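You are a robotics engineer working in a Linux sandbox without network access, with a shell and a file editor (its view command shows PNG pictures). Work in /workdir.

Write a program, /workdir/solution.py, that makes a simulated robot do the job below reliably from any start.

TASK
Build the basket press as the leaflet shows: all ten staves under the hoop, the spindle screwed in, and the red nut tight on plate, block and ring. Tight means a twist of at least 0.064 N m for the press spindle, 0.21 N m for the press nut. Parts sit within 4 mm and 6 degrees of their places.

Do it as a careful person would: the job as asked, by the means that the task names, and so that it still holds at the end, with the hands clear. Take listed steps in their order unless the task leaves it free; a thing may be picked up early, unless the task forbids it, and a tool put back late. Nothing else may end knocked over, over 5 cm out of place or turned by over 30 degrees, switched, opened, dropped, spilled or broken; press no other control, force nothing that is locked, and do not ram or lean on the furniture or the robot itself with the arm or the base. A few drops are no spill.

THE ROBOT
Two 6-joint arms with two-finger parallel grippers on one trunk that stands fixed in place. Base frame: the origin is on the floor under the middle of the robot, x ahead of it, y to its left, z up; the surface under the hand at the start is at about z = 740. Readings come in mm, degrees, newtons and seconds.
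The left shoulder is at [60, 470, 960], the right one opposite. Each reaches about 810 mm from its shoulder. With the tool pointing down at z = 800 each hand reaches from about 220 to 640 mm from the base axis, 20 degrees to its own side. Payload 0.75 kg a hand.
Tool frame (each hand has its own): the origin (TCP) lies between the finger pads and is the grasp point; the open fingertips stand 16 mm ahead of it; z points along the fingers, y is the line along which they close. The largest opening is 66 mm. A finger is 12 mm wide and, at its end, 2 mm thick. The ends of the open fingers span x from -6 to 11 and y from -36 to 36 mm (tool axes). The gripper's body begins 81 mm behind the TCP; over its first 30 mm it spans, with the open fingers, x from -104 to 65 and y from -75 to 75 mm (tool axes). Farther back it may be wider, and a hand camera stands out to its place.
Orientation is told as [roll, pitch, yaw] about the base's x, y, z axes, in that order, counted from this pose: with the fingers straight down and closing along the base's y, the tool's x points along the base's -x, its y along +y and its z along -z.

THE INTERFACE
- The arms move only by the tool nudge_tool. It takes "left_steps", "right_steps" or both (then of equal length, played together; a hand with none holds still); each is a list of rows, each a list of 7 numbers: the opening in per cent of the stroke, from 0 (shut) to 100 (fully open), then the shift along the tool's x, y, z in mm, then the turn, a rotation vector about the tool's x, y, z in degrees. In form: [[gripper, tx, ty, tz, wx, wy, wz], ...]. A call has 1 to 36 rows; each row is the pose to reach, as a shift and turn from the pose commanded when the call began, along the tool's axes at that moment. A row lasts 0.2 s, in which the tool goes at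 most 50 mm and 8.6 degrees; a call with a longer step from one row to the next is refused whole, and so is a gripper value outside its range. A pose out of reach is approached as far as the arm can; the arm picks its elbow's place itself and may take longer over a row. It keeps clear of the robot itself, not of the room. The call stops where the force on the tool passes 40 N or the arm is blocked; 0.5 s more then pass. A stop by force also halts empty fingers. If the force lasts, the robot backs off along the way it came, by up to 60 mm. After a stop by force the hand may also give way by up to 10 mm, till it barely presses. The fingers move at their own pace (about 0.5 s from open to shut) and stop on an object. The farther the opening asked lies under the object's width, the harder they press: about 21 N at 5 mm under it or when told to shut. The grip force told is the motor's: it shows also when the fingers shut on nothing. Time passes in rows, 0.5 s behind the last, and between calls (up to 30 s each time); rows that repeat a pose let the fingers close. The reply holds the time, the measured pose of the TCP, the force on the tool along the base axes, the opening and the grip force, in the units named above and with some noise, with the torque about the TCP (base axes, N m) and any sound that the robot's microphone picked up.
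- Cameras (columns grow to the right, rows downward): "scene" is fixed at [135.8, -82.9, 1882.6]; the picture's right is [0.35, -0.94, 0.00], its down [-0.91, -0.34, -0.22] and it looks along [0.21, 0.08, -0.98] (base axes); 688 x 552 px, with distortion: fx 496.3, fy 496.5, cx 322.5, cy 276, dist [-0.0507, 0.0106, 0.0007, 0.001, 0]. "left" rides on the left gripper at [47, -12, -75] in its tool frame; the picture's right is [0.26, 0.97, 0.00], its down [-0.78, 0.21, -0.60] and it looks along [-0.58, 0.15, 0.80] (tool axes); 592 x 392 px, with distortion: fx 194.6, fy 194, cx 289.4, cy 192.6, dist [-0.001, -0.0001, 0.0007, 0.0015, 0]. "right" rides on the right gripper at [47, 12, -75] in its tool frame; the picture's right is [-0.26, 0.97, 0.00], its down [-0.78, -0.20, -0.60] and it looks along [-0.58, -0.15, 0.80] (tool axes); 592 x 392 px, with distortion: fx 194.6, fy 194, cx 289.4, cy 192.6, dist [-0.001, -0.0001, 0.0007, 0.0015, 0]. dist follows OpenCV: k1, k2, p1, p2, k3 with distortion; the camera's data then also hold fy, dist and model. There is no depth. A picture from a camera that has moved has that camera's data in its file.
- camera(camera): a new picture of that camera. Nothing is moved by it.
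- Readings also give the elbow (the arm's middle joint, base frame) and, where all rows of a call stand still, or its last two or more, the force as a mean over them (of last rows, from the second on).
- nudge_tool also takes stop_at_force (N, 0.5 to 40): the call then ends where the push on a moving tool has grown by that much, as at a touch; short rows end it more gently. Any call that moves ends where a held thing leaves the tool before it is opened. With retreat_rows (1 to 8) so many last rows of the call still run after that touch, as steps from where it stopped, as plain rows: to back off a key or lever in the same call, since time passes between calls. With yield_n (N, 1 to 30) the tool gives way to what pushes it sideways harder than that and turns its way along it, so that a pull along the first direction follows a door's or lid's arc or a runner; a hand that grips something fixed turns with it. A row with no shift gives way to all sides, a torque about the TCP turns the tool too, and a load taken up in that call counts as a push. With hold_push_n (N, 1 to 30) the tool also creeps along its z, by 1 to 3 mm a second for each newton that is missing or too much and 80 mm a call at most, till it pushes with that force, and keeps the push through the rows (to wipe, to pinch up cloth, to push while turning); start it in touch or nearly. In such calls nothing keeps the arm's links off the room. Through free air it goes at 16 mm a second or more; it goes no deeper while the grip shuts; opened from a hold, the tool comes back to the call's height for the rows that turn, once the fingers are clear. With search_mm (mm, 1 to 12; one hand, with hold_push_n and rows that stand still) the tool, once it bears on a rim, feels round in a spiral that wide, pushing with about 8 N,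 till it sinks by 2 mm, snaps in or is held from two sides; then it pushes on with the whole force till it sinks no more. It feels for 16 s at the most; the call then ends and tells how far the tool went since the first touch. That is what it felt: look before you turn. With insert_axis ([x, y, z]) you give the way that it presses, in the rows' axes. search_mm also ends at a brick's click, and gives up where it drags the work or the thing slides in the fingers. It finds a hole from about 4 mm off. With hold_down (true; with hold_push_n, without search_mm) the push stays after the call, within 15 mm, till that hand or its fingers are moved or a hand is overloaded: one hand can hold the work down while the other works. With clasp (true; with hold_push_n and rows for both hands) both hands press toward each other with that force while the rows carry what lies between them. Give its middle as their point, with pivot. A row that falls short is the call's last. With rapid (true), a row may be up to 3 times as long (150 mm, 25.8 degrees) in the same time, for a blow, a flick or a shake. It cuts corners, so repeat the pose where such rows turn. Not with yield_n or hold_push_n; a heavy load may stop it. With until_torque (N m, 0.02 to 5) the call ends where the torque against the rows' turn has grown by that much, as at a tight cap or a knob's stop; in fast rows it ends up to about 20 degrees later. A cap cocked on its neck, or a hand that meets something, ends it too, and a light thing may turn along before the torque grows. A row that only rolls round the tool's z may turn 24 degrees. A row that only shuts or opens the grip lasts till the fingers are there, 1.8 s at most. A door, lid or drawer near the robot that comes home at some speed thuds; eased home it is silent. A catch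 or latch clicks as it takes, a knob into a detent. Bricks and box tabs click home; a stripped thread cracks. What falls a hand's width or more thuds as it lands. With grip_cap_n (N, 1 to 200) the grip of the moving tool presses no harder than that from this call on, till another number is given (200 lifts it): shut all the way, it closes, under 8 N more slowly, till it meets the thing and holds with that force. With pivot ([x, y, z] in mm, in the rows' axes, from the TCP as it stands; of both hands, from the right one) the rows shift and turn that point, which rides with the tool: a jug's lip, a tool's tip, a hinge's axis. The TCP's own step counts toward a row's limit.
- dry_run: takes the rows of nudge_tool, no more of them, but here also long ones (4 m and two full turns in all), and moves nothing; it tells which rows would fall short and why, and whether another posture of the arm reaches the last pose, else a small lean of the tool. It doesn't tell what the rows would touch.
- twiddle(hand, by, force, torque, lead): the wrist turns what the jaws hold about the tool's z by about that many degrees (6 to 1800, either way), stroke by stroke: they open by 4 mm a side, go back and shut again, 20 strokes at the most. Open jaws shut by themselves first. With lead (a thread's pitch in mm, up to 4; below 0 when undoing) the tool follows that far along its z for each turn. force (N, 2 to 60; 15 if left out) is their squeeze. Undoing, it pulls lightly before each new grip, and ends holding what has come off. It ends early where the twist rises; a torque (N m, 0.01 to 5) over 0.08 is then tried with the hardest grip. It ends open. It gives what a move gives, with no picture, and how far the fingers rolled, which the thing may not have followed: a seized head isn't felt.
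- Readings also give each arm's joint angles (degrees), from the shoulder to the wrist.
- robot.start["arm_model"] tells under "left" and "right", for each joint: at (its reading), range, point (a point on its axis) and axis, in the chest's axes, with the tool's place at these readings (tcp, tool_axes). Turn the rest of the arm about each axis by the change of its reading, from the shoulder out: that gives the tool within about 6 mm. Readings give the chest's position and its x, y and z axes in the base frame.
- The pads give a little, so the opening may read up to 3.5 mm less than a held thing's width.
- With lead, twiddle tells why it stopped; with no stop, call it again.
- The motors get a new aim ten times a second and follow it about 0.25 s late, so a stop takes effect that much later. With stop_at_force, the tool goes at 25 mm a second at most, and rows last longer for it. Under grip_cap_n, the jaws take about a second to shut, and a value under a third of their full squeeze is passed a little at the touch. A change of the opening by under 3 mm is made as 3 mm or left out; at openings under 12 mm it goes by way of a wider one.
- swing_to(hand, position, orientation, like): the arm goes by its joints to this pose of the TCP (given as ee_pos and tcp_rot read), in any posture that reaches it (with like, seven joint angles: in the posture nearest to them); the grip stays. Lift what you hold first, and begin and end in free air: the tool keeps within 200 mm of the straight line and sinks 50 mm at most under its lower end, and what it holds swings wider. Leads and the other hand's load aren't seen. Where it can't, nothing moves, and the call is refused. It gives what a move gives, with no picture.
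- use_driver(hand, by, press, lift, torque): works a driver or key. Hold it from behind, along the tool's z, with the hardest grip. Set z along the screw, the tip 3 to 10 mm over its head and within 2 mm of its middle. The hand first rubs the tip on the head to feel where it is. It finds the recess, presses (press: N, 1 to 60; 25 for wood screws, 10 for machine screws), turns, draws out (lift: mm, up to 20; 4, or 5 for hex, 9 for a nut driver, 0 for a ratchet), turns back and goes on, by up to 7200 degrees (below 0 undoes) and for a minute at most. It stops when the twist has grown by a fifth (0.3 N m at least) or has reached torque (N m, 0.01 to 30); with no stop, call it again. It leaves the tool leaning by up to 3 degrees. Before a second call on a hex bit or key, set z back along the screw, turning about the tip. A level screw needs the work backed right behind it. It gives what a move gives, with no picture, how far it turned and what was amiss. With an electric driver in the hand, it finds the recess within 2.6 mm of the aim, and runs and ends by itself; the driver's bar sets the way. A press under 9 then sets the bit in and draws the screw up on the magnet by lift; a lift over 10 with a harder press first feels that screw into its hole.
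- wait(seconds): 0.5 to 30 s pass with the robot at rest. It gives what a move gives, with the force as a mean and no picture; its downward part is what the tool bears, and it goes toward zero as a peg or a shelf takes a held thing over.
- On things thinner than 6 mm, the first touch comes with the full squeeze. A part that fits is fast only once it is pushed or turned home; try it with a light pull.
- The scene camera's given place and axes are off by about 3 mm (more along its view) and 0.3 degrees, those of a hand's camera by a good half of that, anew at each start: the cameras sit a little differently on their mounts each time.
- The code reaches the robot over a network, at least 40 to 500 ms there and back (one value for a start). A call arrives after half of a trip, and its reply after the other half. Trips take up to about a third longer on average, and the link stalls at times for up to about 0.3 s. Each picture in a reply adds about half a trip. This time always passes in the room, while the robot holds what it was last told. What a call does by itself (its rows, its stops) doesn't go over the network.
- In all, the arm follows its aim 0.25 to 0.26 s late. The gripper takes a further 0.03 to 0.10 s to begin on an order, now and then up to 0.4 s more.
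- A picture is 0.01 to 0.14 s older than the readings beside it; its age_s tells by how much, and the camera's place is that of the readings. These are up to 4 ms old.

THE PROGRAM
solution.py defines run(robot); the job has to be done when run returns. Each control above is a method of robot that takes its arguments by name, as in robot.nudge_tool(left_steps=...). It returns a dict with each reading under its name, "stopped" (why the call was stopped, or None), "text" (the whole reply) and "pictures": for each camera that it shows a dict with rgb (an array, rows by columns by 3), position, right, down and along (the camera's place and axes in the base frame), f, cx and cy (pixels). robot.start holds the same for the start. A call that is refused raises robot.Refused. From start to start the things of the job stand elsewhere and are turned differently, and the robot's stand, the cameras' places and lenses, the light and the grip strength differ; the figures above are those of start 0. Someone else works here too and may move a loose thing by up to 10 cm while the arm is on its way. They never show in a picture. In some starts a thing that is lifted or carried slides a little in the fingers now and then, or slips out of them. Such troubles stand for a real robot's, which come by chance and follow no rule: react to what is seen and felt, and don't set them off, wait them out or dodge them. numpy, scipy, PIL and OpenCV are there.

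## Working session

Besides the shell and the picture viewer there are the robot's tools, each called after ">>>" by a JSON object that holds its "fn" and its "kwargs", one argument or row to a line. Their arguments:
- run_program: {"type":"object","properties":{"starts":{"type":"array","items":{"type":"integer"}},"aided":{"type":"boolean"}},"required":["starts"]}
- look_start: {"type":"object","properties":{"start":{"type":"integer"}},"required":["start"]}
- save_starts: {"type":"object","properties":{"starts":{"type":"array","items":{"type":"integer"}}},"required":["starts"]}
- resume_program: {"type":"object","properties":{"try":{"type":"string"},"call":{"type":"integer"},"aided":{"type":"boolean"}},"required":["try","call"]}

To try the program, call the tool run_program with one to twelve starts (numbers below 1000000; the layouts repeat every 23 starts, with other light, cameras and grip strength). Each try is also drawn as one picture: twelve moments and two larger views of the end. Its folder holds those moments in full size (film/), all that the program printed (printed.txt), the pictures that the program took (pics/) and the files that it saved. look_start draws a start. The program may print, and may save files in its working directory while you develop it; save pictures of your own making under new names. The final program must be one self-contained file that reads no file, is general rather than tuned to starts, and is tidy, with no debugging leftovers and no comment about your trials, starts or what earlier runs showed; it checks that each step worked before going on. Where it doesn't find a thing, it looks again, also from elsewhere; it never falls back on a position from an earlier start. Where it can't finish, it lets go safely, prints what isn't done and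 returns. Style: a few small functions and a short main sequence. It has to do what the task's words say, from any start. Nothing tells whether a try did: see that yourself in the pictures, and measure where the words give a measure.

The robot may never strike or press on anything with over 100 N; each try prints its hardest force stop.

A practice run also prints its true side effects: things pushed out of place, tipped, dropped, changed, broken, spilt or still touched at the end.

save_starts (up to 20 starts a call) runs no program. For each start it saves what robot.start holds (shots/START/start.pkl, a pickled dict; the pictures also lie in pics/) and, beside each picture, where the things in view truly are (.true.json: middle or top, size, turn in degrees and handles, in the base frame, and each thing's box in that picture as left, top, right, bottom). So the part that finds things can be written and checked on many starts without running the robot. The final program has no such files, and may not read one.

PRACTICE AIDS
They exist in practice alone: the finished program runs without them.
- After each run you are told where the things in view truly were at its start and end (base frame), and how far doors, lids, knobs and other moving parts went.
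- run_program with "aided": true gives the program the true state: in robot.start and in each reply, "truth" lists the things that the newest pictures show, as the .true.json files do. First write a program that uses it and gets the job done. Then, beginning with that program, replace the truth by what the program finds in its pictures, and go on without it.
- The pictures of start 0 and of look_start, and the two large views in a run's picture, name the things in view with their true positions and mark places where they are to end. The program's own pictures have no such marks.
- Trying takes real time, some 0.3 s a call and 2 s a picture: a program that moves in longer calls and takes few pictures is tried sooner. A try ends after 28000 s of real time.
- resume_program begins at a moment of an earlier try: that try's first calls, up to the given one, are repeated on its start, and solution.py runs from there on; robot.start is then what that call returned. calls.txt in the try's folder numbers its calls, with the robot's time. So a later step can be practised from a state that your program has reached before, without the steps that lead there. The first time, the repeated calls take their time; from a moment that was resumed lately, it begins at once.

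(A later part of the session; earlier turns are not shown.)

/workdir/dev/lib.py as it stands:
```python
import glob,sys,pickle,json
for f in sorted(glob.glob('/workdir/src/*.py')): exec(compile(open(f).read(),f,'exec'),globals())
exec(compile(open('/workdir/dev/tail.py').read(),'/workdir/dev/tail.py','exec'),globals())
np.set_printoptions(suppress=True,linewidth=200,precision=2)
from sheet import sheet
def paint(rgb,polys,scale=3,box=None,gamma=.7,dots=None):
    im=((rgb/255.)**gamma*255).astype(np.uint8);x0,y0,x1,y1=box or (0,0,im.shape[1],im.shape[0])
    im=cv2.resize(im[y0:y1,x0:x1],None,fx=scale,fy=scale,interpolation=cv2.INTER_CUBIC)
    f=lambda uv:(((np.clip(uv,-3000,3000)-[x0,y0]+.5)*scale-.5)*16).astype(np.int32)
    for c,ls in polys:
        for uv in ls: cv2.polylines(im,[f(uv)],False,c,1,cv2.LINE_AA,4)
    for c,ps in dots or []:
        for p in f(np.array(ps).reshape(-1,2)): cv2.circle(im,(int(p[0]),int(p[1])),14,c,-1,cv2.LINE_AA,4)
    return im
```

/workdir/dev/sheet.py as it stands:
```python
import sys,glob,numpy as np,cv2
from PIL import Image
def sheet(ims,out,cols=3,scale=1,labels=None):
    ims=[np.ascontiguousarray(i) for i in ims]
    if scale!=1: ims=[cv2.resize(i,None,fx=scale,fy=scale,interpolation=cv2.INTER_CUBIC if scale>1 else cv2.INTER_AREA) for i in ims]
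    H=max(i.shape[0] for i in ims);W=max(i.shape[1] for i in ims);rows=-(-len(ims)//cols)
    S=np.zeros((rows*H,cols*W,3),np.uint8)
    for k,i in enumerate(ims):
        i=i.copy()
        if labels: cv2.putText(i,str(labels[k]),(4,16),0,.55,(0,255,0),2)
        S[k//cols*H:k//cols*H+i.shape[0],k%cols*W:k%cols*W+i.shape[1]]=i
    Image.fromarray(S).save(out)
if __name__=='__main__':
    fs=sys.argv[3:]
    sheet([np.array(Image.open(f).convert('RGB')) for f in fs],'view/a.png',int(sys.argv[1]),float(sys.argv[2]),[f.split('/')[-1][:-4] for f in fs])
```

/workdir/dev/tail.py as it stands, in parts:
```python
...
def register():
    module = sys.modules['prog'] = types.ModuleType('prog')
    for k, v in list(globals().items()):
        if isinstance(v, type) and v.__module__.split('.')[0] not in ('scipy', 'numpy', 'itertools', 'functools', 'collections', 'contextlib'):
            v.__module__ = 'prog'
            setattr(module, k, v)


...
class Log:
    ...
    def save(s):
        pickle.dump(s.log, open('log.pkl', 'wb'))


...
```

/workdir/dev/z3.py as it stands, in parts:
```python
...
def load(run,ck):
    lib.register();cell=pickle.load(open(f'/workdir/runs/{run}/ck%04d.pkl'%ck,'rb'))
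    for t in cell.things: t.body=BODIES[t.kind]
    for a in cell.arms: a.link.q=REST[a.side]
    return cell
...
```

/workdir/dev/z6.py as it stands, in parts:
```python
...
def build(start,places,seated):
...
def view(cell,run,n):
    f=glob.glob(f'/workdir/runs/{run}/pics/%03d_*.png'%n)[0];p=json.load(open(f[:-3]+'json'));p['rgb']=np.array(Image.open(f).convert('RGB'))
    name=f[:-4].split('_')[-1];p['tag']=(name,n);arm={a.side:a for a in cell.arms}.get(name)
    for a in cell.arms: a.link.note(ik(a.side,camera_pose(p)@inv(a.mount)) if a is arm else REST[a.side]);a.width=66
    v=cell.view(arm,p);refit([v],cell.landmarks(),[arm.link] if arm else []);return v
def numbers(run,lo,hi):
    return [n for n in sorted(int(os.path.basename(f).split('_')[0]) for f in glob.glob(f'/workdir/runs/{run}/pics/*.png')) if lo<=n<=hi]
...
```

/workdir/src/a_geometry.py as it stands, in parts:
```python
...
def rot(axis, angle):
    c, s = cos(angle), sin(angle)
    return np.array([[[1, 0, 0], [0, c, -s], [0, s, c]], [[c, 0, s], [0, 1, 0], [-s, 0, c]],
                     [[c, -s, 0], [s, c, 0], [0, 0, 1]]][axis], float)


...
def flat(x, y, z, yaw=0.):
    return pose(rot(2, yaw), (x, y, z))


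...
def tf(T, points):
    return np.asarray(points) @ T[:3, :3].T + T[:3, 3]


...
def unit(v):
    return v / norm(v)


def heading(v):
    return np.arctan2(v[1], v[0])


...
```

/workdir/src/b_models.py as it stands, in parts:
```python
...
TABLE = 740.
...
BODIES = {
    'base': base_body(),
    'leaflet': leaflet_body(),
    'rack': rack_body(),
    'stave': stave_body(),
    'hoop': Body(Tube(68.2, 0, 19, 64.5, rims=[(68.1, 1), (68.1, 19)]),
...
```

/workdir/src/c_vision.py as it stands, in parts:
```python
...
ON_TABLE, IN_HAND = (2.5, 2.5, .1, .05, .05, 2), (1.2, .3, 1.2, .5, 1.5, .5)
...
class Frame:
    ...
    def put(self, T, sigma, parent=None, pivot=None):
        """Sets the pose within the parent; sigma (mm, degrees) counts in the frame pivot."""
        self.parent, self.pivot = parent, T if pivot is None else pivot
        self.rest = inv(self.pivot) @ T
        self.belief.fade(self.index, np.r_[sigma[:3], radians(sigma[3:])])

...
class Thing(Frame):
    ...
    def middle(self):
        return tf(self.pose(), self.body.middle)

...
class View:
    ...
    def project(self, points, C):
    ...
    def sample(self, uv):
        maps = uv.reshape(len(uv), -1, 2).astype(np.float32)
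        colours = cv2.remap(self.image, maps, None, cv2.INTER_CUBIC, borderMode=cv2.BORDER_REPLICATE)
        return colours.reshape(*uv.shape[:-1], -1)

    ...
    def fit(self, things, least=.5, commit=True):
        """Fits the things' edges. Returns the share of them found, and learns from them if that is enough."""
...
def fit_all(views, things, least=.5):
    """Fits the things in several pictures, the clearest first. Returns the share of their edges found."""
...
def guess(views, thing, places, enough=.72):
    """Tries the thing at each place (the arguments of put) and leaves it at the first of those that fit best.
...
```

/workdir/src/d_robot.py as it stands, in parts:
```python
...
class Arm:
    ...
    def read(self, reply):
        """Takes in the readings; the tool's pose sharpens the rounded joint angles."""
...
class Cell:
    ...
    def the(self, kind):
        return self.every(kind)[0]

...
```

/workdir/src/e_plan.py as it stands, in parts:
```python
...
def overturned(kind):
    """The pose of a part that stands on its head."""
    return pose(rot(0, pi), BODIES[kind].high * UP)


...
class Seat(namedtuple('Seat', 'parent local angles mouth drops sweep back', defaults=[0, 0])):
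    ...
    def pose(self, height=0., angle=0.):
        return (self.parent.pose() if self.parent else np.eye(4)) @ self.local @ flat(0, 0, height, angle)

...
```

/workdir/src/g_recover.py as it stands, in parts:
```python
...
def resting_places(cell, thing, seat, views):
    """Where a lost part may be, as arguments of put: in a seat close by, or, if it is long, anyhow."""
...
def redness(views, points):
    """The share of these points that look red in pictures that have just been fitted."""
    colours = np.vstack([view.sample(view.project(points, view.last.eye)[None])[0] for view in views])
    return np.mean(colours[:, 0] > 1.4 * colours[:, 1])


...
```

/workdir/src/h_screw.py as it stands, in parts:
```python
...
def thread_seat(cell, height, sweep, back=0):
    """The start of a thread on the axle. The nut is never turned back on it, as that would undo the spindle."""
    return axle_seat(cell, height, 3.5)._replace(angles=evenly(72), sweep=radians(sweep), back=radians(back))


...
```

```bash
cd /workdir; export OMP_NUM_THREADS=1 OPENBLAS_NUM_THREADS=1; cat dev/z3.py dev/z4.py | head -60; grep -n "def overlay" -A25 dev/replay.py; cat src/g_install.py | sed -n 1,127p
```

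```text
import lib,time
from lib import *
lib.say=lambda *a:print(*a)
def load(run,ck):
    lib.register();cell=pickle.load(open(f'/workdir/runs/{run}/ck%04d.pkl'%ck,'rb'))
    for t in cell.things: t.body=BODIES[t.kind]
    for a in cell.arms: a.link.q=REST[a.side]
    return cell
def scene(x=528,y=413,h=103,rx=540,ry=307,ryaw=-88):
    cell=load('060_start137',523)
    cell.the('rack').put(flat(rx,ry,TABLE,radians(ryaw)),ON_TABLE)
    seat=pocket(cell,5)
    k=[k for k in range(10) if norm(pocket(cell,k).pose()[:2,3]-(499,1))<15][0];seat=pocket(cell,k)
    t=[t for t in cell.every('stave') if seat.under(t)][0];cell.fitted.remove(t)
    t.put(flat(x,y,755,radians(h))@pose(rot(1,pi/2)@rot(2,pi/2))@pose(p=-t.body.middle),ON_TABLE);t.depth=0
    return cell,t,seat,k
if __name__=='__main__':
    cell,t,seat,k=scene();print(k,t.pose(),t.body.high,cell.the('base').pose()[:3,3])
    rack=cell.the('rack');print('gap to rack',rack.body.distance(tf(inv(rack.pose())@t.pose(),t.body.cloud[t.body.cloud[:,2]>-1])+2*UP,5))
    t0=time.time()
    print('take',describe(choose(cell,[t],None,GRIPS['stave']+FALLEN_GRIPS['stave'],cell.arms)),time.time()-t0)
    p,e=next_move(cell,[t],seat);print('move',describe(p),time.time()-t0)
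    print([(round(g),s.round(),b.round()) for g,s,b in shoves(cell,t)])
    print('shove',plan_shove(cell,t) is not None,time.time()-t0)
    cell.fences=cell.fences[1:]
    print('no fence take',describe(choose(cell,[t],None,GRIPS['stave']+FALLEN_GRIPS['stave'],cell.arms)),time.time()-t0)
    p,e=next_move(cell,[t],seat);print('move',describe(p),time.time()-t0)
from z3 import *
def hand_over(cell,t,seat,p):
    arm=p.arm;arm.link.q=arm.link.solve(p.give.poses[0]);arm.held=t;t.grip=p.grip;arm.opening=0;arm.width=p.grip.width
    t.put(inv(p.grip.tool),IN_HAND,arm.link,PADS)
    return next_move(cell,[t],seat)
cell,t,seat,k=scene();t0=time.time()
p,e=next_move(cell,[t],seat);print('stave',describe(p),e is HIGH_OFFER,time.time()-t0)
if p.arm: p,e=hand_over(cell,t,seat,p);print(' then',describe(p),e is seat,time.time()-t0)
for x,y in ((400,50),(310,-150),(380,200)):
  for yaw in range(0,360,60):
    cell=load('060_start137',int(sys.argv[1]));t=cell.the('nut');seat=thread_seat(cell,132.5,46);t0=time.time()
    t.put(flat(x,y,TABLE+15,radians(yaw))@pose(rot(0,pi/2))@pose(p=(0,0,-13)),ON_TABLE)
    p,e=next_move(cell,[t],seat);out=[describe(p),e is HIGH_OFFER]
    if p.arm and e is HIGH_OFFER: q,e=hand_over(cell,t,seat,p);out+=[round(np.degrees(p.give.choice[0])),describe(q),e is seat]
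    print(x,y,yaw,*out,'%.0f'%(time.time()-t0),flush=True)
63:def overlay(v,things,size=None,out=520,bare=False):
64-    C=v.eye();L=[];sc=v.occluders()
65-    for t in things: L+=list(v.visible(t,C,sc)[1])
66-    h,w=v.image.shape[:2]
67-    c=np.array(L)[:,1] if L else np.array([[0,0],[w,h]]);size=int(min(size or (c.max(0)-c.min(0)).max()+40,h));c=(c.min(0)+c.max(0))/2
68-    x0=int(np.clip(c[0]-size/2,0,w-size));y0=int(np.clip(c[1]-size/2,0,h-size))
69-    return paint(v.picture['rgb'],[] if bare else [((0,255,0),L)],out/size,(x0,y0,x0+size,y0+size),.8)
70-if __name__=='__main__':
71-    "replay.py RUN kind|all calls... : overlays after the fits"
72-    run,kind,calls=sys.argv[1],sys.argv[2],[int(a) for a in sys.argv[3:]]
73-    ck=int(os.environ.get("CK",-1));ck=ck if ck>=0 else max(int(f[-8:-4]) for f in glob.glob(f'/workdir/runs/{run}/ck*.pkl') if int(f[-8:-4])<min(calls))
74-    ims={}
75-    def on_fit(ns,cell,views,things,share):
76-        for v in views:
77-            if v.tag[1] in calls and kind in ('all',things[0].kind):
78-                ims[v.tag[1]]=overlay(v,cell.things if kind=='all' else things,size=int(os.environ.get('SIZE',0)),out=int(os.environ.get('OUT',520)))
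79-    replay(run,ck,max(calls)+1,on_fit)
80-    sheet(list(ims.values()),'/workdir/view/a.png',min(3,len(ims)),labels=list(ims))
# ---------------------------------------------------------------- getting a part to its seat

class Ghost(namedtuple('Ghost', 'kind depth T')):
    """A part as it would stand somewhere."""

    def pose(self):
        return self.T


Work = namedtuple('Work', 'thing seat')


def pocket(cell, k):
    return Seat(cell.the('base'), POCKETS[k], evenly(2), 18, (0, 5, 9))


def table_spots(cell, kind):
    spots = [flat(x, y, TABLE) for y in (0, 70, -70, 140, -140, 250, -250) for x in (360, 300, 420)]
    return [Seat(None, T, evenly(24), 0, (1,)) for T in spots
            if all(t.body.distance(tf(inv(t.pose()) @ T, BODIES[kind].cloud), 30) > 25 for t in cell.standing())]


def stopovers(cell, kind):
    """Free places where a part can stand for a while."""
    if kind == 'spindle':
        return [Seat(cell.the('holder'), flat(0, 0, 6), evenly(24), 34, (0, 8))]
    if kind == 'stave':
        seats = [Seat(cell.the('rack'), S, evenly(2), 18, (0, 5, 9)) for S in SLOTS]
        seats += [pocket(cell, k) for k in range(5 if len(cell.fitted) < 5 else 10)]
        staves = [t for t in cell.standing() if t.kind == kind]
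        return [seat for seat in seats if not any(
            seat.under(t) or t.body.distance(tf(inv(t.pose()) @ seat.pose(), t.body.cloud), 2) <= 1 for t in staves)]
    return table_spots(cell, kind)


def on_its_head(thing):
    return thing.kind in OVERTURNED_GRIPS and thing.pose()[2, 2] < -.9


def usable_grips(cell, things, arms):
    """The grips worth trying on these things; those that have just failed cost more."""
    kind = things[0].kind
    grips = OVERTURNED_GRIPS[kind] if on_its_head(things[0]) else GRIPS[kind]
    if not all(thing.upright() for thing in things):
        grips = [g for g in grips + FALLEN_GRIPS.get(kind, []) if choose(cell, things, None, [g], arms).arm]
    return [g._replace(cost=g.cost + 6 * sum(g.tool is failed.tool for failed in cell.failed_grips)) for g in grips]


def spindle_move(cell, spindle, grips, seat, plan):
    """Passes the spindle to the other hand if that one is better placed, or stands a fallen one up in its holder."""
    ideal, holder = choose(cell, [], seat, GRIPS['spindle'], cell.arms), stopovers(cell, 'spindle')[0]
    if ideal.cost < plan.cost - (2.5 if spindle.upright() and ideal.arm is not plan.arm else 10):
        low = PASSING_GRIPS['spindle'] if spindle.upright() else [grip for grip in grips if grip.tool[2, 3] < 75]
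        if (first := choose(cell, [spindle], OFFER, low, [cell.other(ideal.arm)])).cost < max(plan.cost - 10, 8):
            return first, OFFER
        if not spindle.upright() and (first := choose(cell, [spindle], holder, grips, cell.arms)).cost < plan.cost - 10:
            return first, holder
    return plan, seat


def next_move(cell, things, seat):
    """A plan for one of the things, and where it ends: on the seat or, if that is too awkward, half way."""
    kind, arms = things[0].kind, [arm for arm in cell.arms if not arm.held]
    grips = usable_grips(cell, things, arms)
    if on_its_head(things[0]):
        return min(((choose(cell, things, end, grips, arms), end) for end in SIDEWAYS), key=lambda move: move[0].cost)
    plan, end = choose(cell, things, seat, grips, arms), seat
    if kind == 'spindle':
        return spindle_move(cell, things[0], grips, seat, plan) if grips and len(arms) > 1 else (plan, end)
    least = plan.cost - 10
    if grips and plan.cost > 12 and choose(cell, [], seat, GRIPS[kind], cell.arms).cost < least:
        for stop in islice(stopovers(cell, kind), 12):
            second = choose(cell, [Ghost(kind, stop.mouth, stop.pose())], seat, GRIPS[kind], cell.arms)
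            first = choose(cell, things, stop, grips, arms) if second.cost < least else second
            if max(first.cost, second.cost) < least:
                plan, end, least = first, stop, max(first.cost, second.cost) - 2
    if not plan.arm and len(arms) > 1 and not things[0].upright():
        return choose(cell, things[:1], HIGH_OFFER, PASSING_GRIPS.get(kind, []), arms), HIGH_OFFER
    return plan, end


def first_move(cell, things, seat):
    """As next_move, but a fallen part that is hard to get at is first pushed into the open."""
    plan, end = next_move(cell, things, seat)
    for _ in range(3):
        if plan.cost < 30 or not any(shove(cell, thing, seat) for thing in things):
            break
        plan, end = next_move(cell, things, seat)
    return plan, end


def plan_move(cell, things, seat):
    """The next move toward the seat; a part that has gone astray comes first if it can be got at."""
    astray = [t for t in things if t.parent in (None, cell.the('base'))]
    groups = (astray, 0), ([t for t in things if t not in astray], 25)
    moves = [(*first_move(cell, group, seat), wait) for group, wait in groups if group]
    moves = [move for move in moves if move[0].arm]
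    if not moves:
        cell.work = Work((astray or things)[0], seat)
        if cell.work.thing.parent is None and cell.work.thing.kind in FALLEN_GRIPS:
            lose(cell.work.thing)                 # it may have been seen wrongly
        raise Trouble(f'neither hand can bring the {things[0].kind} to its place')
    return min(moves, key=lambda move: move[0].cost + move[2])[:2]


def install(cell, kind, seat):
    """Brings a part of that kind onto the seat, unless one stands there."""
    things = [t for t in cell.every(kind) if t not in cell.fitted]
    for _ in range(5):
        for thing in (t for t in things if t.parent is seat.parent and seat.under(t)):
            cell.fitted.append(thing)
            cell.work, cell.failed_grips = None, []
            return
        plan, end = plan_move(cell, things, seat)
        say('plan', kind, describe(plan), 'to', 'seat' if end is seat else end.pose()[:3, 3], now(cell))  #dbg
        (thing, tool), arm = plan.take.choice, plan.arm
        things, cell.work, unsure = [thing], Work(thing, end), kind == 'spindle' or not thing.upright()
        cell.failed_grips.append(plan.grip)
        pick(cell, arm, plan.grip, thing, tool)
        if isinstance(end, Offer):
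            travel(cell, arm, arm.link.solve(plan.give.poses[0]))
        else:
            if unsure:
                show(cell, arm)
            place(cell, arm, end, plan.give.choice)
        cell.failed_grips.pop()
    raise Trouble(f'the {kind} is not in its place')
```

```bash
cd /workdir; export OMP_NUM_THREADS=1 OPENBLAS_NUM_THREADS=1; cat > dev/z7.py <<'E'
import lib,sys,time
from lib import *
from PIL import Image
lib.register(); lib.say=lambda *a:None
def hyps(nut):
    T=nut.pose(); x,y=T[:2,3]; yaw=heading(T[:3,0]); spot=flat(x,y,TABLE,yaw)
    yield 'up',spot,spot
    yield 'over',spot@overturned('nut'),spot
    for s in (1,-1):
        for t in (0,9.6,-9.6):
            yield 'side%+d%+d'%(s,t),spot@flat(0,0,15)@pose(rot(1,radians(t)))@pose(rot(0,s*pi/2))@pose(p=(0,0,-15)),spot
rows=[]
for name in sys.argv[1:]:
    cell,views=pickle.load(open(f'/tmp/nut_{name}.pkl','rb'))
    for t in cell.things: t.body=BODIES[t.kind]
    nut=cell.the('nut'); b=cell.belief; x,P=b.x,b.P; keep=(nut.parent,nut.pivot,nut.rest)
    out=[]
    t0=time.time()
    for tag,T,spot in list(hyps(nut)):
        b.x,b.P=x,P
        nut.put(T,ON_TABLE,None,spot)
        share=fit_all(views,[nut])
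        vs=[v for v in views if v.fit([nut],1)]
        red=redness(vs,tf(nut.pose(),nut.body.cloud))
        out.append('%s %.2f/%.2f'%(tag,share,red))
    print(name,len(views),' | '.join(out),'%.0fs'%(time.time()-t0))
E
python3 dev/z7.py 187a 187b 187c 187d 055_start10 057_start114 057_start117 060_start138 067_start148 067_start152
```

```text
187a 7 up 0.48/0.80 | over 0.43/0.83 | side+1+0 0.52/0.83 | side+1+9 0.56/0.80 | side+1-9 0.53/0.86 | side-1+0 0.54/0.79 | side-1+9 0.55/0.77 | side-1-9 0.49/0.77 4s
187b 7 up 0.51/0.78 | over 0.46/0.74 | side+1+0 0.60/0.78 | side+1+9 0.55/0.73 | side+1-9 0.58/0.82 | side-1+0 0.51/0.73 | side-1+9 0.56/0.72 | side-1-9 0.45/0.75 4s
187c 7 up 0.48/0.77 | over 0.45/0.76 | side+1+0 0.55/0.79 | side+1+9 0.65/0.86 | side+1-9 0.55/0.71 | side-1+0 0.49/0.72 | side-1+9 0.58/0.76 | side-1-9 0.53/0.65 4s
187d 7 up 0.42/0.77 | over 0.51/0.76 | side+1+0 0.60/0.80 | side+1+9 0.63/0.86 | side+1-9 0.62/0.72 | side-1+0 0.48/0.72 | side-1+9 0.50/0.75 | side-1-9 0.53/0.67 3s
055_start10 7 up 0.62/0.83 | over 0.70/0.93 | side+1+0 0.44/0.83 | side+1+9 0.44/0.80 | side+1-9 0.43/0.79 | side-1+0 0.48/0.84 | side-1+9 0.51/0.80 | side-1-9 0.45/0.82 4s
057_start114 7 up 0.60/0.85 | over 0.61/0.78 | side+1+0 0.47/0.79 | side+1+9 0.41/0.77 | side+1-9 0.47/0.77 | side-1+0 0.47/0.77 | side-1+9 0.42/0.79 | side-1-9 0.40/0.76 4s
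057_start117 7 up 0.70/0.87 | over 0.57/0.85 | side+1+0 0.43/0.83 | side+1+9 0.43/0.78 | side+1-9 0.40/0.73 | side-1+0 0.41/0.80 | side-1+9 0.39/0.77 | side-1-9 0.42/0.77 4s
060_start138 7 up 0.72/0.90 | over 0.57/0.89 | side+1+0 0.52/0.87 | side+1+9 0.40/0.84 | side+1-9 0.43/0.85 | side-1+0 0.46/0.87 | side-1+9 0.38/0.87 | side-1-9 0.46/0.85 6s
067_start148 7 up 0.71/0.78 | over 0.65/0.78 | side+1+0 0.41/0.70 | side+1+9 0.45/0.67 | side+1-9 0.47/0.67 | side-1+0 0.41/0.57 | side-1+9 0.35/0.68 | side-1-9 0.45/0.66 4s
067_start152 7 up 0.66/0.87 | over 0.61/0.85 | side+1+0 0.50/0.79 | side+1+9 0.47/0.79 | side+1-9 0.44/0.75 | side-1+0 0.43/0.79 | side-1+9 0.43/0.77 | side-1-9 0.46/0.75 4s
```

```bash
cd /workdir; export OMP_NUM_THREADS=1 OPENBLAS_NUM_THREADS=1; cat dev/x_flip.py; ls dev/x_*; cat > dev/z8.py <<'E'
from z6 import *
from replay import overlay
import time
run='068_start188';cell=build(188,dict(base=(545,85,0),rack=(452,358,-88)),())
print([ (t.kind,t.pose()[:2,3].round()) for t in cell.things if t.parent is None])
print(open(f'/workdir/runs/{run}/printed.txt').read()[:1500])
ims=[Image.open(glob.glob(f'/workdir/runs/{run}/pics/%03d_*.png'%n)[0]).convert('RGB').resize((592,392)) for n in numbers(run,559,600)]
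sheet([np.array(i) for i in ims],'/workdir/view/a.png',3,labels=numbers(run,559,600))
E
python3 dev/z8.py; cat shots/188/pics/*scene*.true.json | head -c 2500
```

```text
DONE, HOME = [], {}


def spoil(cell, kind):
    thing = cell.the(kind)
    if kind in DONE:
        seat = min(table_spots(cell, kind)[:6] or [HOME[kind]], key=lambda s: max(choose(cell, [], s, GRIPS[kind], [a]).cost for a in cell.arms))
        for _ in range(3):
            plan, end = plan_move(cell, [thing], seat)
            say('plan', kind, describe(plan), now(cell))
            cell.work = Work(thing, end)
            pick(cell, plan.arm, plan.grip, *plan.take.choice)
            if isinstance(end, Offer):
                travel(cell, plan.arm, plan.arm.link.solve(plan.give.poses[0]))
                continue
            show(cell, plan.arm)
            place(cell, plan.arm, end, plan.give.choice)
            cell.work = None
            if end is seat:
                return
    spots, best = table_spots(cell, kind), None
    HOME[kind] = Seat(None, flat(*thing.pose()[:2, 3], TABLE), evenly(24), 0, (1,))
    spots = spots or [HOME[kind]]
    grips = [g for g in GRIPS[kind] if g.tool[2, 2] > (-.7 if kind == 'nut' else -.9)]
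    for spot in spots[:1]:
        x, y = spot.local[:2, 3]
        for lean, a in product((108, 120, 135), (0, 1.5, 3.1, -1.5)):
            z = 35 + BODIES[kind].high[0] * sin(radians(lean)) + 15
            offer = Offer(None, flat(x, y, TABLE + z, a) @ pose(rot(1, radians(lean))), evenly(8), 0, (0,))
            plan = choose(cell, [thing], offer, grips, cell.arms)
            if plan.arm and (best is None or plan.cost - lean / 3 < best[0]):
                best = plan.cost - lean / 3, plan
    if best is None:
        return
    plan = best[1]
    arm, cell.work = plan.arm, Work(thing, spots[0])
    pick(cell, arm, plan.grip, *plan.take.choice)
    travel(cell, arm, arm.link.solve(plan.give.poses[0]))
    say('INJECT', kind, thing.middle(), thing.pose()[2, 2])
    arm.grip(OPEN)
    DONE.append(kind)
    let_go(cell, arm)
    raise Trouble('injected')


STEPS = {'finding the parts': find_parts, 'hoop': lambda cell: spoil(cell, 'hoop')}
dev/x_body.py
dev/x_centre.py
dev/x_drop.py
dev/x_flip.py
dev/x_nut.py
dev/x_one.py
dev/x_slant.py
dev/x_slip.py
dev/x_spin.py
dev/x_twist.py
dev/x_twist2.py
dev/x_twist3.py
[('base', array([545.,  85.])), ('leaflet', array([5000.,    0.])), ('rack', array([452., 358.])), ('plate', array([5000.,    0.])), ('nut', array([5000.,    0.])), ('holder', array([5000.,    0.])), ('block', array([5000.,    0.])), ('ring', array([5000.,    0.]))]
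Trouble with starting the spindle: the spindle slipped from the fingers.
Trouble with starting the spindle: the spindle is not where it was.
Trouble with starting the spindle: the spindle does not go into its place.
Trouble with starting the spindle: the spindle has turned in the fingers.
Trouble with starting the spindle: neither hand can bring the spindle to its place.
Trouble with starting the spindle: neither hand can bring the spindle to its place.
Not done: starting the spindle, screwing the spindle in, the plate, the block, the ring, starting the nut, tightening the nut, the last look

{"time_s": 0.0, "things": [{"name": "oak stave", "centre": [410.0, 440.0, 800.0], "size": [28.0, 10.0, 100.0], "yaw": -88.0, "tilt": 0, "foot_top_z": [750.0, 850.0], "box": [263, 378, 275, 423]}, {"name": "oak stave", "centre": [411.0, 399.0, 800.0], "size": [28.0, 10.0, 100.0], "yaw": -88.0, "tilt": 0, "foot_top_z": [750.0, 850.0], "box": [272, 365, 282, 405]}, {"name": "oak stave", "centre": [412.0, 357.0, 800.0], "size": [28.0, 10.0, 100.0], "yaw": -88.0, "tilt": 0, "foot_top_z": [750.0, 850.0], "box": [279, 353, 290, 393]}, {"name": "oak stave", "centre": [414.0, 315.0, 800.0], "size": [28.0, 10.0, 100.0], "yaw": -88.0, "tilt": 0, "foot_top_z": [750.0, 850.0], "box": [286, 341, 297, 380]}, {"name": "oak stave", "centre": [415.0, 273.0, 800.0], "size": [28.0, 10.0, 100.0], "yaw": -88.0, "tilt": 0, "foot_top_z": [750.0, 850.0], "box": [293, 330, 303, 368]}, {"name": "oak stave", "centre": [490.0, 443.0, 800.0], "size": [28.0, 10.0, 100.0], "yaw": -88.0, "tilt": 0, "foot_top_z": [750.0, 850.0], "box": [226, 369, 238, 415]}, {"name": "oak stave", "centre": [491.0, 401.0, 800.0], "size": [28.0, 10.0, 100.0], "yaw": -88.0, "tilt": 0, "foot_top_z": [750.0, 850.0], "box": [235, 357, 247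, 397]}, {"name": "oak stave", "centre": [492.0, 359.0, 800.0], "size": [28.0, 10.0, 100.0], "yaw": -88.0, "tilt": 0, "foot_top_z": [750.0, 850.0], "box": [243, 345, 254, 384]}, {"name": "oak stave", "centre": [494.0, 317.0, 800.0], "size": [28.0, 10.0, 100.0], "yaw": -88.0, "tilt": 0, "foot_top_z": [750.0, 850.0], "box": [251, 334, 262, 372]}, {"name": "oak stave", "centre": [495.0, 275.0, 800.0], "size": [28.0, 10.0, 100.0], "yaw": -88.0, "tilt": 0, "foot_top_z": [750.0, 850.0], "box": [259, 323, 269, 361]}, {"name": "basket hoop", "centre": [482.0, -135.0, 749.0], "size": [138.0, 138.0, 19.0], "yaw": -89.0, "tilt": 0, "foot_top_z": [740.0, 759.0], "box": [307, 258, 359, 289]}, {"name": "press plate", "centre": [627.0, -36.0, 784.0], "size": [92.0, 92.0, 88.0], "yaw": -89.0, "tilt": 0, "foot_top_z": [740.0, 828.0], "box": [250, 251, 278, 279]}, {"name": "pressure block", "centre": [459.0, -299.0, 751.0], "size": [52.0, 52.0, 22.0], "yaw": -10.0, "tilt": 0, "foot_top_z": [740.0, 762.0], "box": [350, 237, 368, 252]}, {"name": "thrust ring", "centre": [373.0, -147.0, 745.0], "size": [36.0, 36.0, 10.0], "yaw": 3.0, "tilt": 0, "foot_top_z": [740.0, 750.0], "box": [366, 274, 379, 284]}, {"name": "press nut", "centre": [347.0, 102.0, 753.0], "size": [30.0, 106.0, 26.0], "yaw": -96.0,
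```

View /workdir/view/a.png

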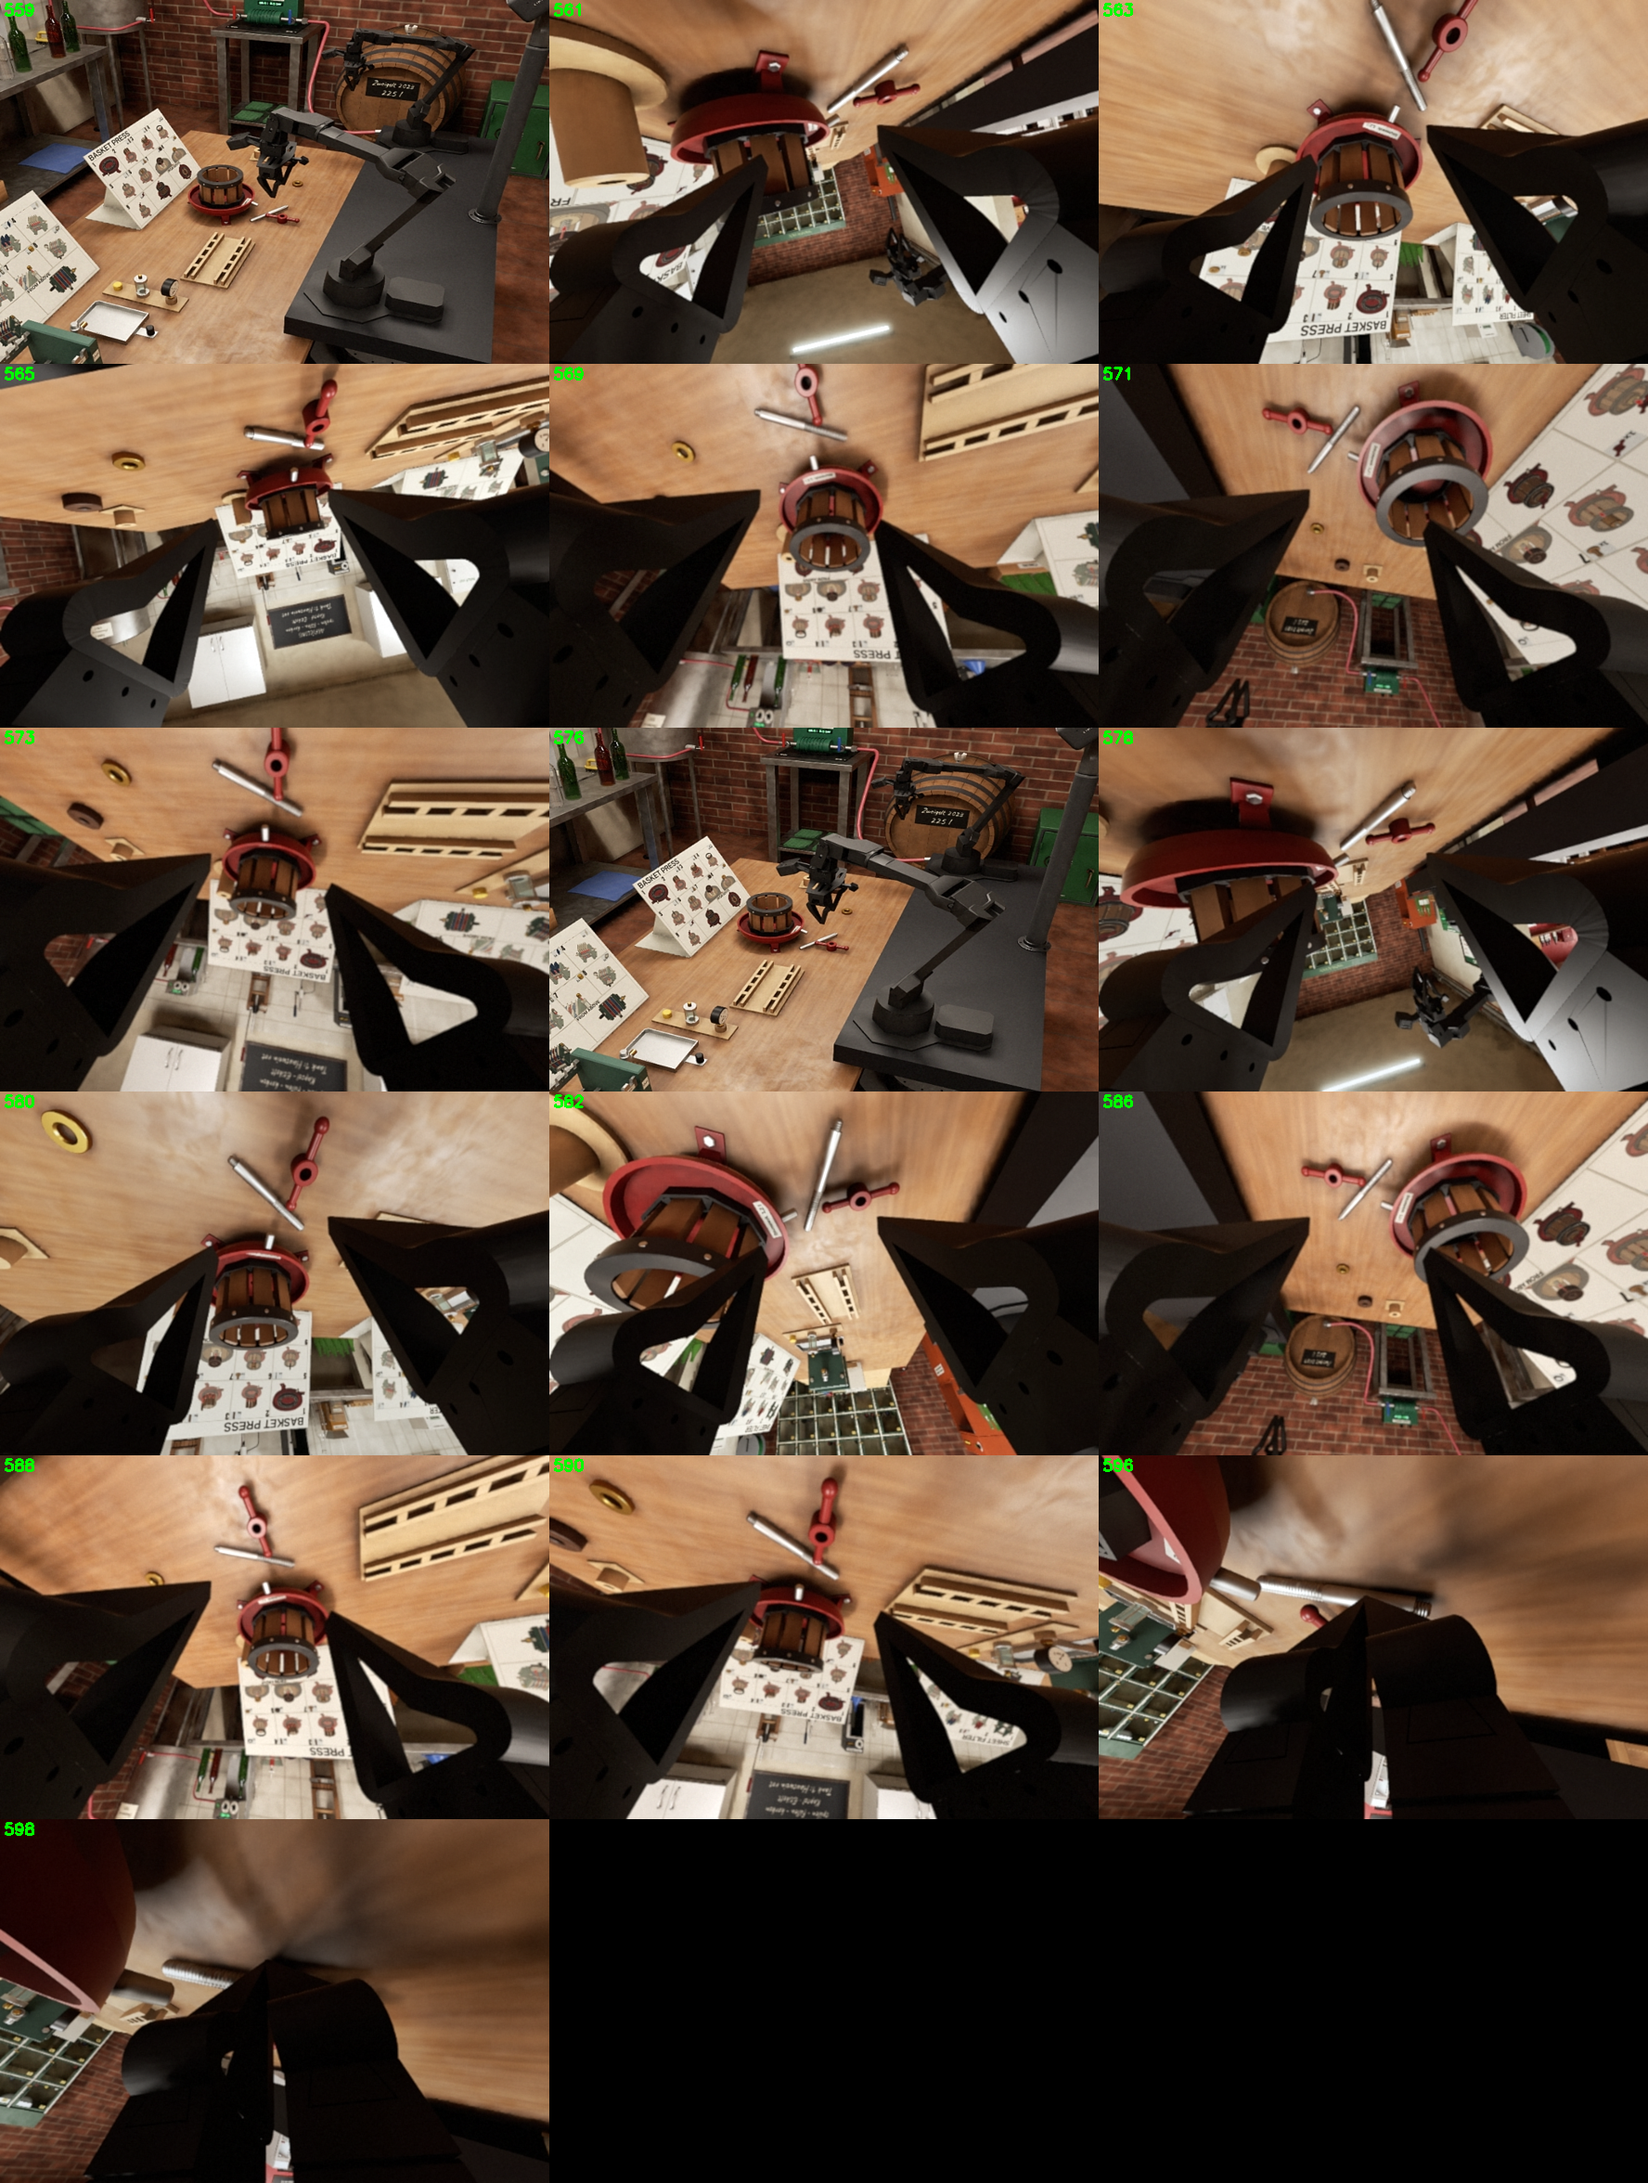

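```bash
cd /workdir; export OMP_NUM_THREADS=1 OPENBLAS_NUM_THREADS=1; cat > dev/z8.py <<'E'
from z6 import *
import time
run='068_start188';cell=build(188,dict(base=(545,85,0),rack=(452,358,-88),nut=(347,102,-6)),())
cell.the('leaflet').put(flat(700,85,TABLE),ON_TABLE)
views=[view(cell,run,n) for n in numbers(run,559,590)]
sp=cell.the('spindle');sp.lost_at=np.r_[400,50,780.]
share=guess(views[:7],sp,resting_places(cell,sp,thread_seat(cell,-1,30,back=30),views[:7]));print(share,fit_all(views,[sp]),sp.pose())
lib.register();cell.robot=None;pickle.dump((cell,views),open('/tmp/spindle_188.pkl','wb'))
E
cat > dev/z9.py <<'E'
import lib,sys
from lib import *
from PIL import Image
lib.register(); lib.say=lambda *a:None
cols=[]
for name in sys.argv[1:]:
    cell,views=pickle.load(open(f'/tmp/spindle_{name}.pkl','rb'))[:2]
    for t in cell.things: t.body=BODIES[t.kind]
    sp=cell.the('spindle');rows=[];print(name,sp.pose().round(2))
    for v in views:
        if not v.fit([sp],commit=False): continue
        C=v.last.eye;T=sp.pose();z=np.arange(-15,161,.25);w=np.arange(-10,10,.25)
        to=unit(C[:3,3]-sp.middle());side=unit(np.cross(T[:3,2],to))
        P=T[:3,3]+z[None,:,None]*T[:3,2]+w[:,None,None]*side
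        rows+=[v.sample(v.project(P,C)).clip(0,255).astype(np.uint8),np.zeros((4,len(z),3),np.uint8)]
    cols.append(np.vstack(rows))
h=max(len(c) for c in cols)
Image.fromarray(np.hstack([np.pad(c,((0,h-len(c)),(0,8),(0,0))) for c in cols])).save('/workdir/view/a.png')
E
time python3 dev/z8.py; ls /tmp/spindle_*; python3 dev/z9.py 188 045_start62
```

```text
0.6244343891402715 0.5968468468468469 [[ -0.     0.86   0.5  355.49]
 [ -0.    -0.5    0.86  13.  ]
 [  1.    -0.     0.   746.56]
 [  0.     0.     0.     1.  ]]
/tmp/spindle_045_start62.pkl
/tmp/spindle_188.pkl
188 [[ -0.     0.86   0.5  355.49]
 [ -0.    -0.5    0.86  13.  ]
 [  1.    -0.     0.   746.56]
 [  0.     0.     0.     1.  ]]
045_start62 [[ -0.    -0.28  -0.96 341.59]
 [ -0.     0.96  -0.28  -9.  ]
 [  1.    -0.    -0.   746.7 ]
 [  0.     0.     0.     1.  ]]
real	0m29.926s
user	0m29.648s
sys	0m0.336s
```

View /workdir/view/a.png

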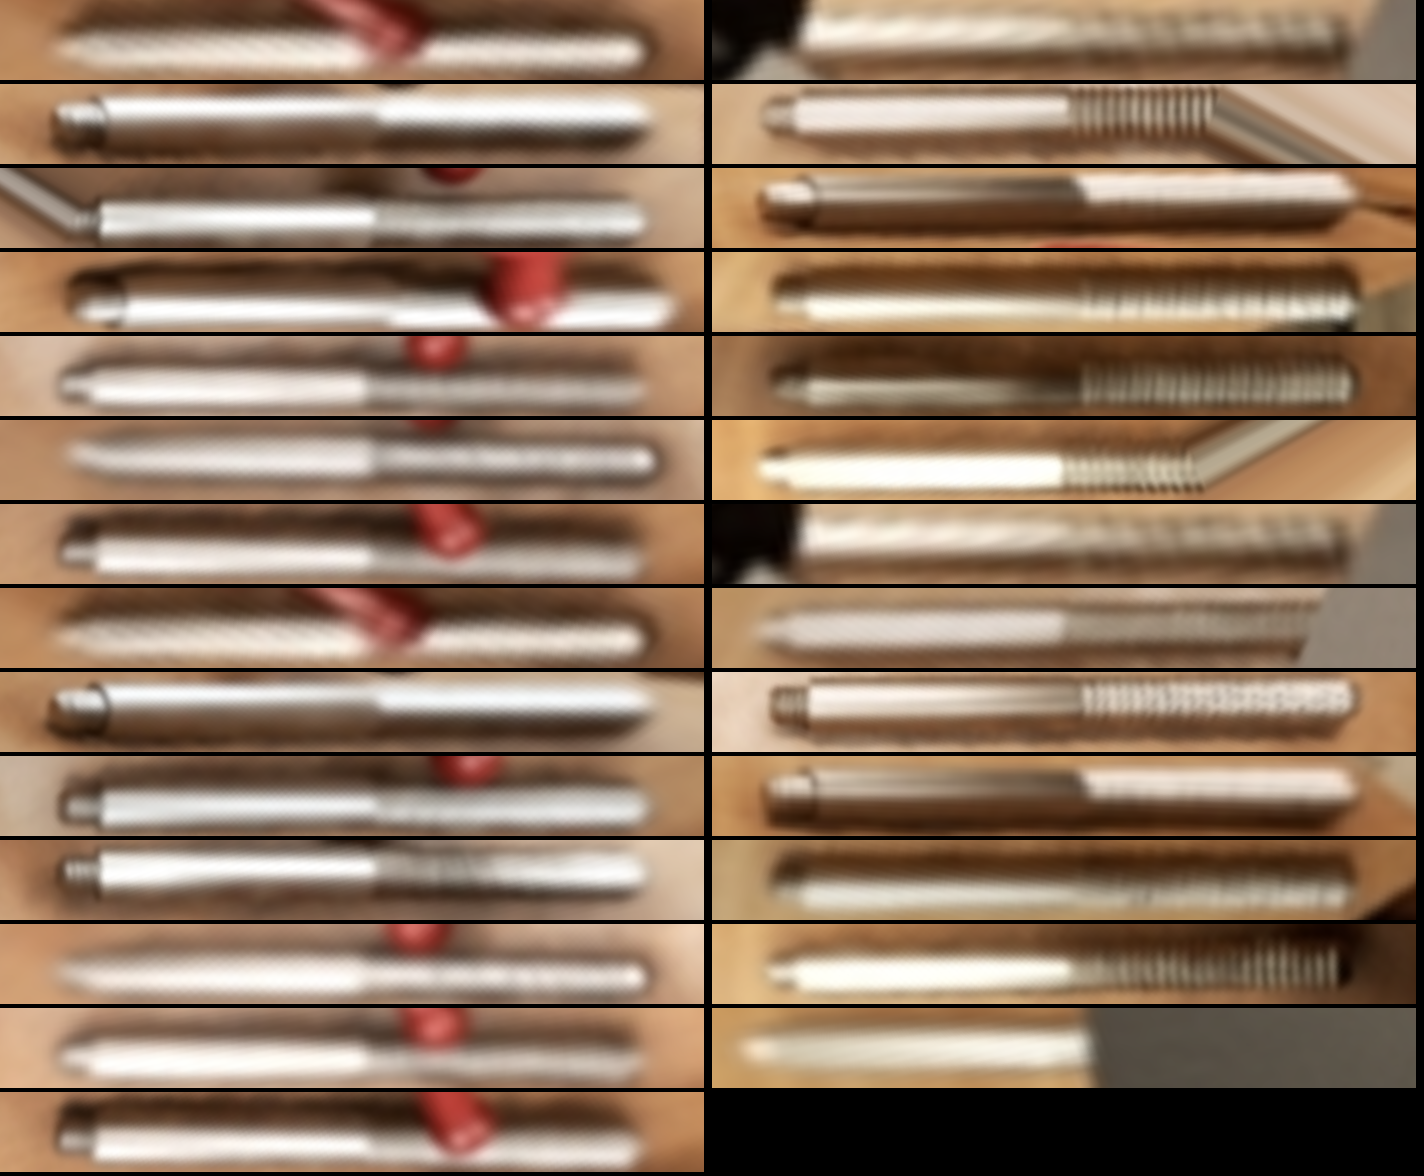

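```bash
cd /workdir; export OMP_NUM_THREADS=1 OPENBLAS_NUM_THREADS=1; sed -n 588,726p runs/068_start188/calls.txt | cut -c1-110 | grep -v camera | head -90; cat > dev/z8.py <<'E'
from z6 import *
import time
run='068_start188'
for tag,lo,hi in (('b',625,654),('c',673,703)):
    cell=build(188,dict(base=(545,85,0),rack=(452,358,-88),nut=(347,102,-6)),())
    cell.the('leaflet').put(flat(700,85,TABLE),ON_TABLE)
    views=[view(cell,run,n) for n in numbers(run,lo,hi)]
    sp=cell.the('spindle');sp.lost_at=np.r_[400,50,780.]
    share=guess(views[:7],sp,resting_places(cell,sp,thread_seat(cell,-1,30,back=30),views[:7]));print(share,fit_all(views,[sp]),sp.pose())
    lib.register();cell.robot=None;pickle.dump((cell,views),open(f'/tmp/spindle_188{tag}.pkl','wb'))
E
python3 dev/z8.py;python3 dev/z9.py 188b 188c
```

```text
588 1358.7 s nudge_tool
590 1365.3 s nudge_tool
592 1393.9 s nudge_tool
594 1402.0 s nudge_tool
596 1408.9 s nudge_tool
598 1415.1 s nudge_tool
599 1420.5 s nudge_tool
601 1428.2 s nudge_tool
603 1433.4 s nudge_tool
605 1439.8 s nudge_tool
606 1471.4 s nudge_tool
607 1477.4 s nudge_tool
609 1480.4 s nudge_tool
611 1482.1 s nudge_tool
612 1483.1 s nudge_tool
613 1484.3 s nudge_tool
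614 1486.1 s nudge_tool
615 1487.5 s nudge_tool
616 1488.9 s nudge_tool
617 1495.0 s nudge_tool
618 1496.6 s nudge_tool
619 1504.3 s nudge_tool
621 1511.8 s nudge_tool
623 1519.1 s nudge_tool
625 1526.5 s nudge_tool
627 1531.7 s nudge_tool
629 1540.1 s nudge_tool
630 1548.3 s nudge_tool
631 1550.1 s nudge_tool
633 1557.1 s nudge_tool
635 1562.5 s nudge_tool
637 1568.9 s nudge_tool
639 1593.9 s nudge_tool
641 1602.4 s nudge_tool
643 1607.8 s nudge_tool
645 1616.6 s nudge_tool
646 1617.8 s nudge_tool
647 1623.2 s nudge_tool
649 1631.4 s nudge_tool
651 1637.5 s nudge_tool
653 1644.5 s nudge_tool
654 1675.9 s nudge_tool
655 1683.0 s nudge_tool
657 1686.6 s nudge_tool
659 1689.4 s nudge_tool
660 1690.6 s nudge_tool
661 1691.8 s nudge_tool
662 1693.0 s nudge_tool
663 1694.2 s nudge_tool
664 1695.6 s nudge_tool
665 1697.2 s nudge_tool
666 1698.4 s nudge_tool
667 1700.0 s nudge_tool
669 1706.6 s nudge_tool
670 1718.0 s nudge_tool
671 1719.6 s nudge_tool
674 1730.2 s nudge_tool
675 1731.8 s nudge_tool
676 1735.8 s nudge_tool
678 1737.0 s nudge_tool
679 1745.2 s nudge_tool
680 1747.2 s nudge_tool
681 1748.0 s nudge_tool
684 1752.0 s nudge_tool
685 1753.0 s nudge_tool
686 1754.0 s nudge_tool
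689 1757.4 s nudge_tool
690 1758.4 s nudge_tool
691 1759.4 s nudge_tool
694 1762.9 s nudge_tool
695 1763.9 s nudge_tool
696 1764.9 s nudge_tool
697 1766.1 s nudge_tool
698 1767.3 s nudge_tool
699 1768.5 s nudge_tool
700 1769.7 s nudge_tool
701 1771.5 s nudge_tool
702 1773.0 s nudge_tool
705 1776.5 s nudge_tool
706 1778.0 s nudge_tool
709 1789.9 s nudge_tool
710 1792.7 s nudge_tool
711 1793.9 s nudge_tool
712 1802.1 s nudge_tool
713 1804.9 s nudge_tool
715 1806.6 s nudge_tool
717 1808.4 s nudge_tool
718 1809.6 s nudge_tool
719 1810.6 s nudge_tool
720 1811.8 s nudge_tool
0.6538461538461539 0.6395061728395062 [[  0.84   0.     0.54 339.87]
 [ -0.54   0.     0.84  28.81]
 [ -0.    -1.     0.   746.78]
 [  0.     0.     0.     1.  ]]
0.5212765957446809 0.5419847328244275 [[  0.84  -0.     0.54 330.88]
 [ -0.54  -0.     0.84   6.73]
 [ -0.    -1.    -0.   746.88]
 [  0.     0.     0.     1.  ]]
188b [[  0.84   0.     0.54 339.87]
 [ -0.54   0.     0.84  28.81]
 [ -0.    -1.     0.   746.78]
 [  0.     0.     0.     1.  ]]
188c [[  0.84  -0.     0.54 330.88]
 [ -0.54  -0.     0.84   6.73]
 [ -0.    -1.    -0.   746.88]
 [  0.     0.     0.     1.  ]]
```

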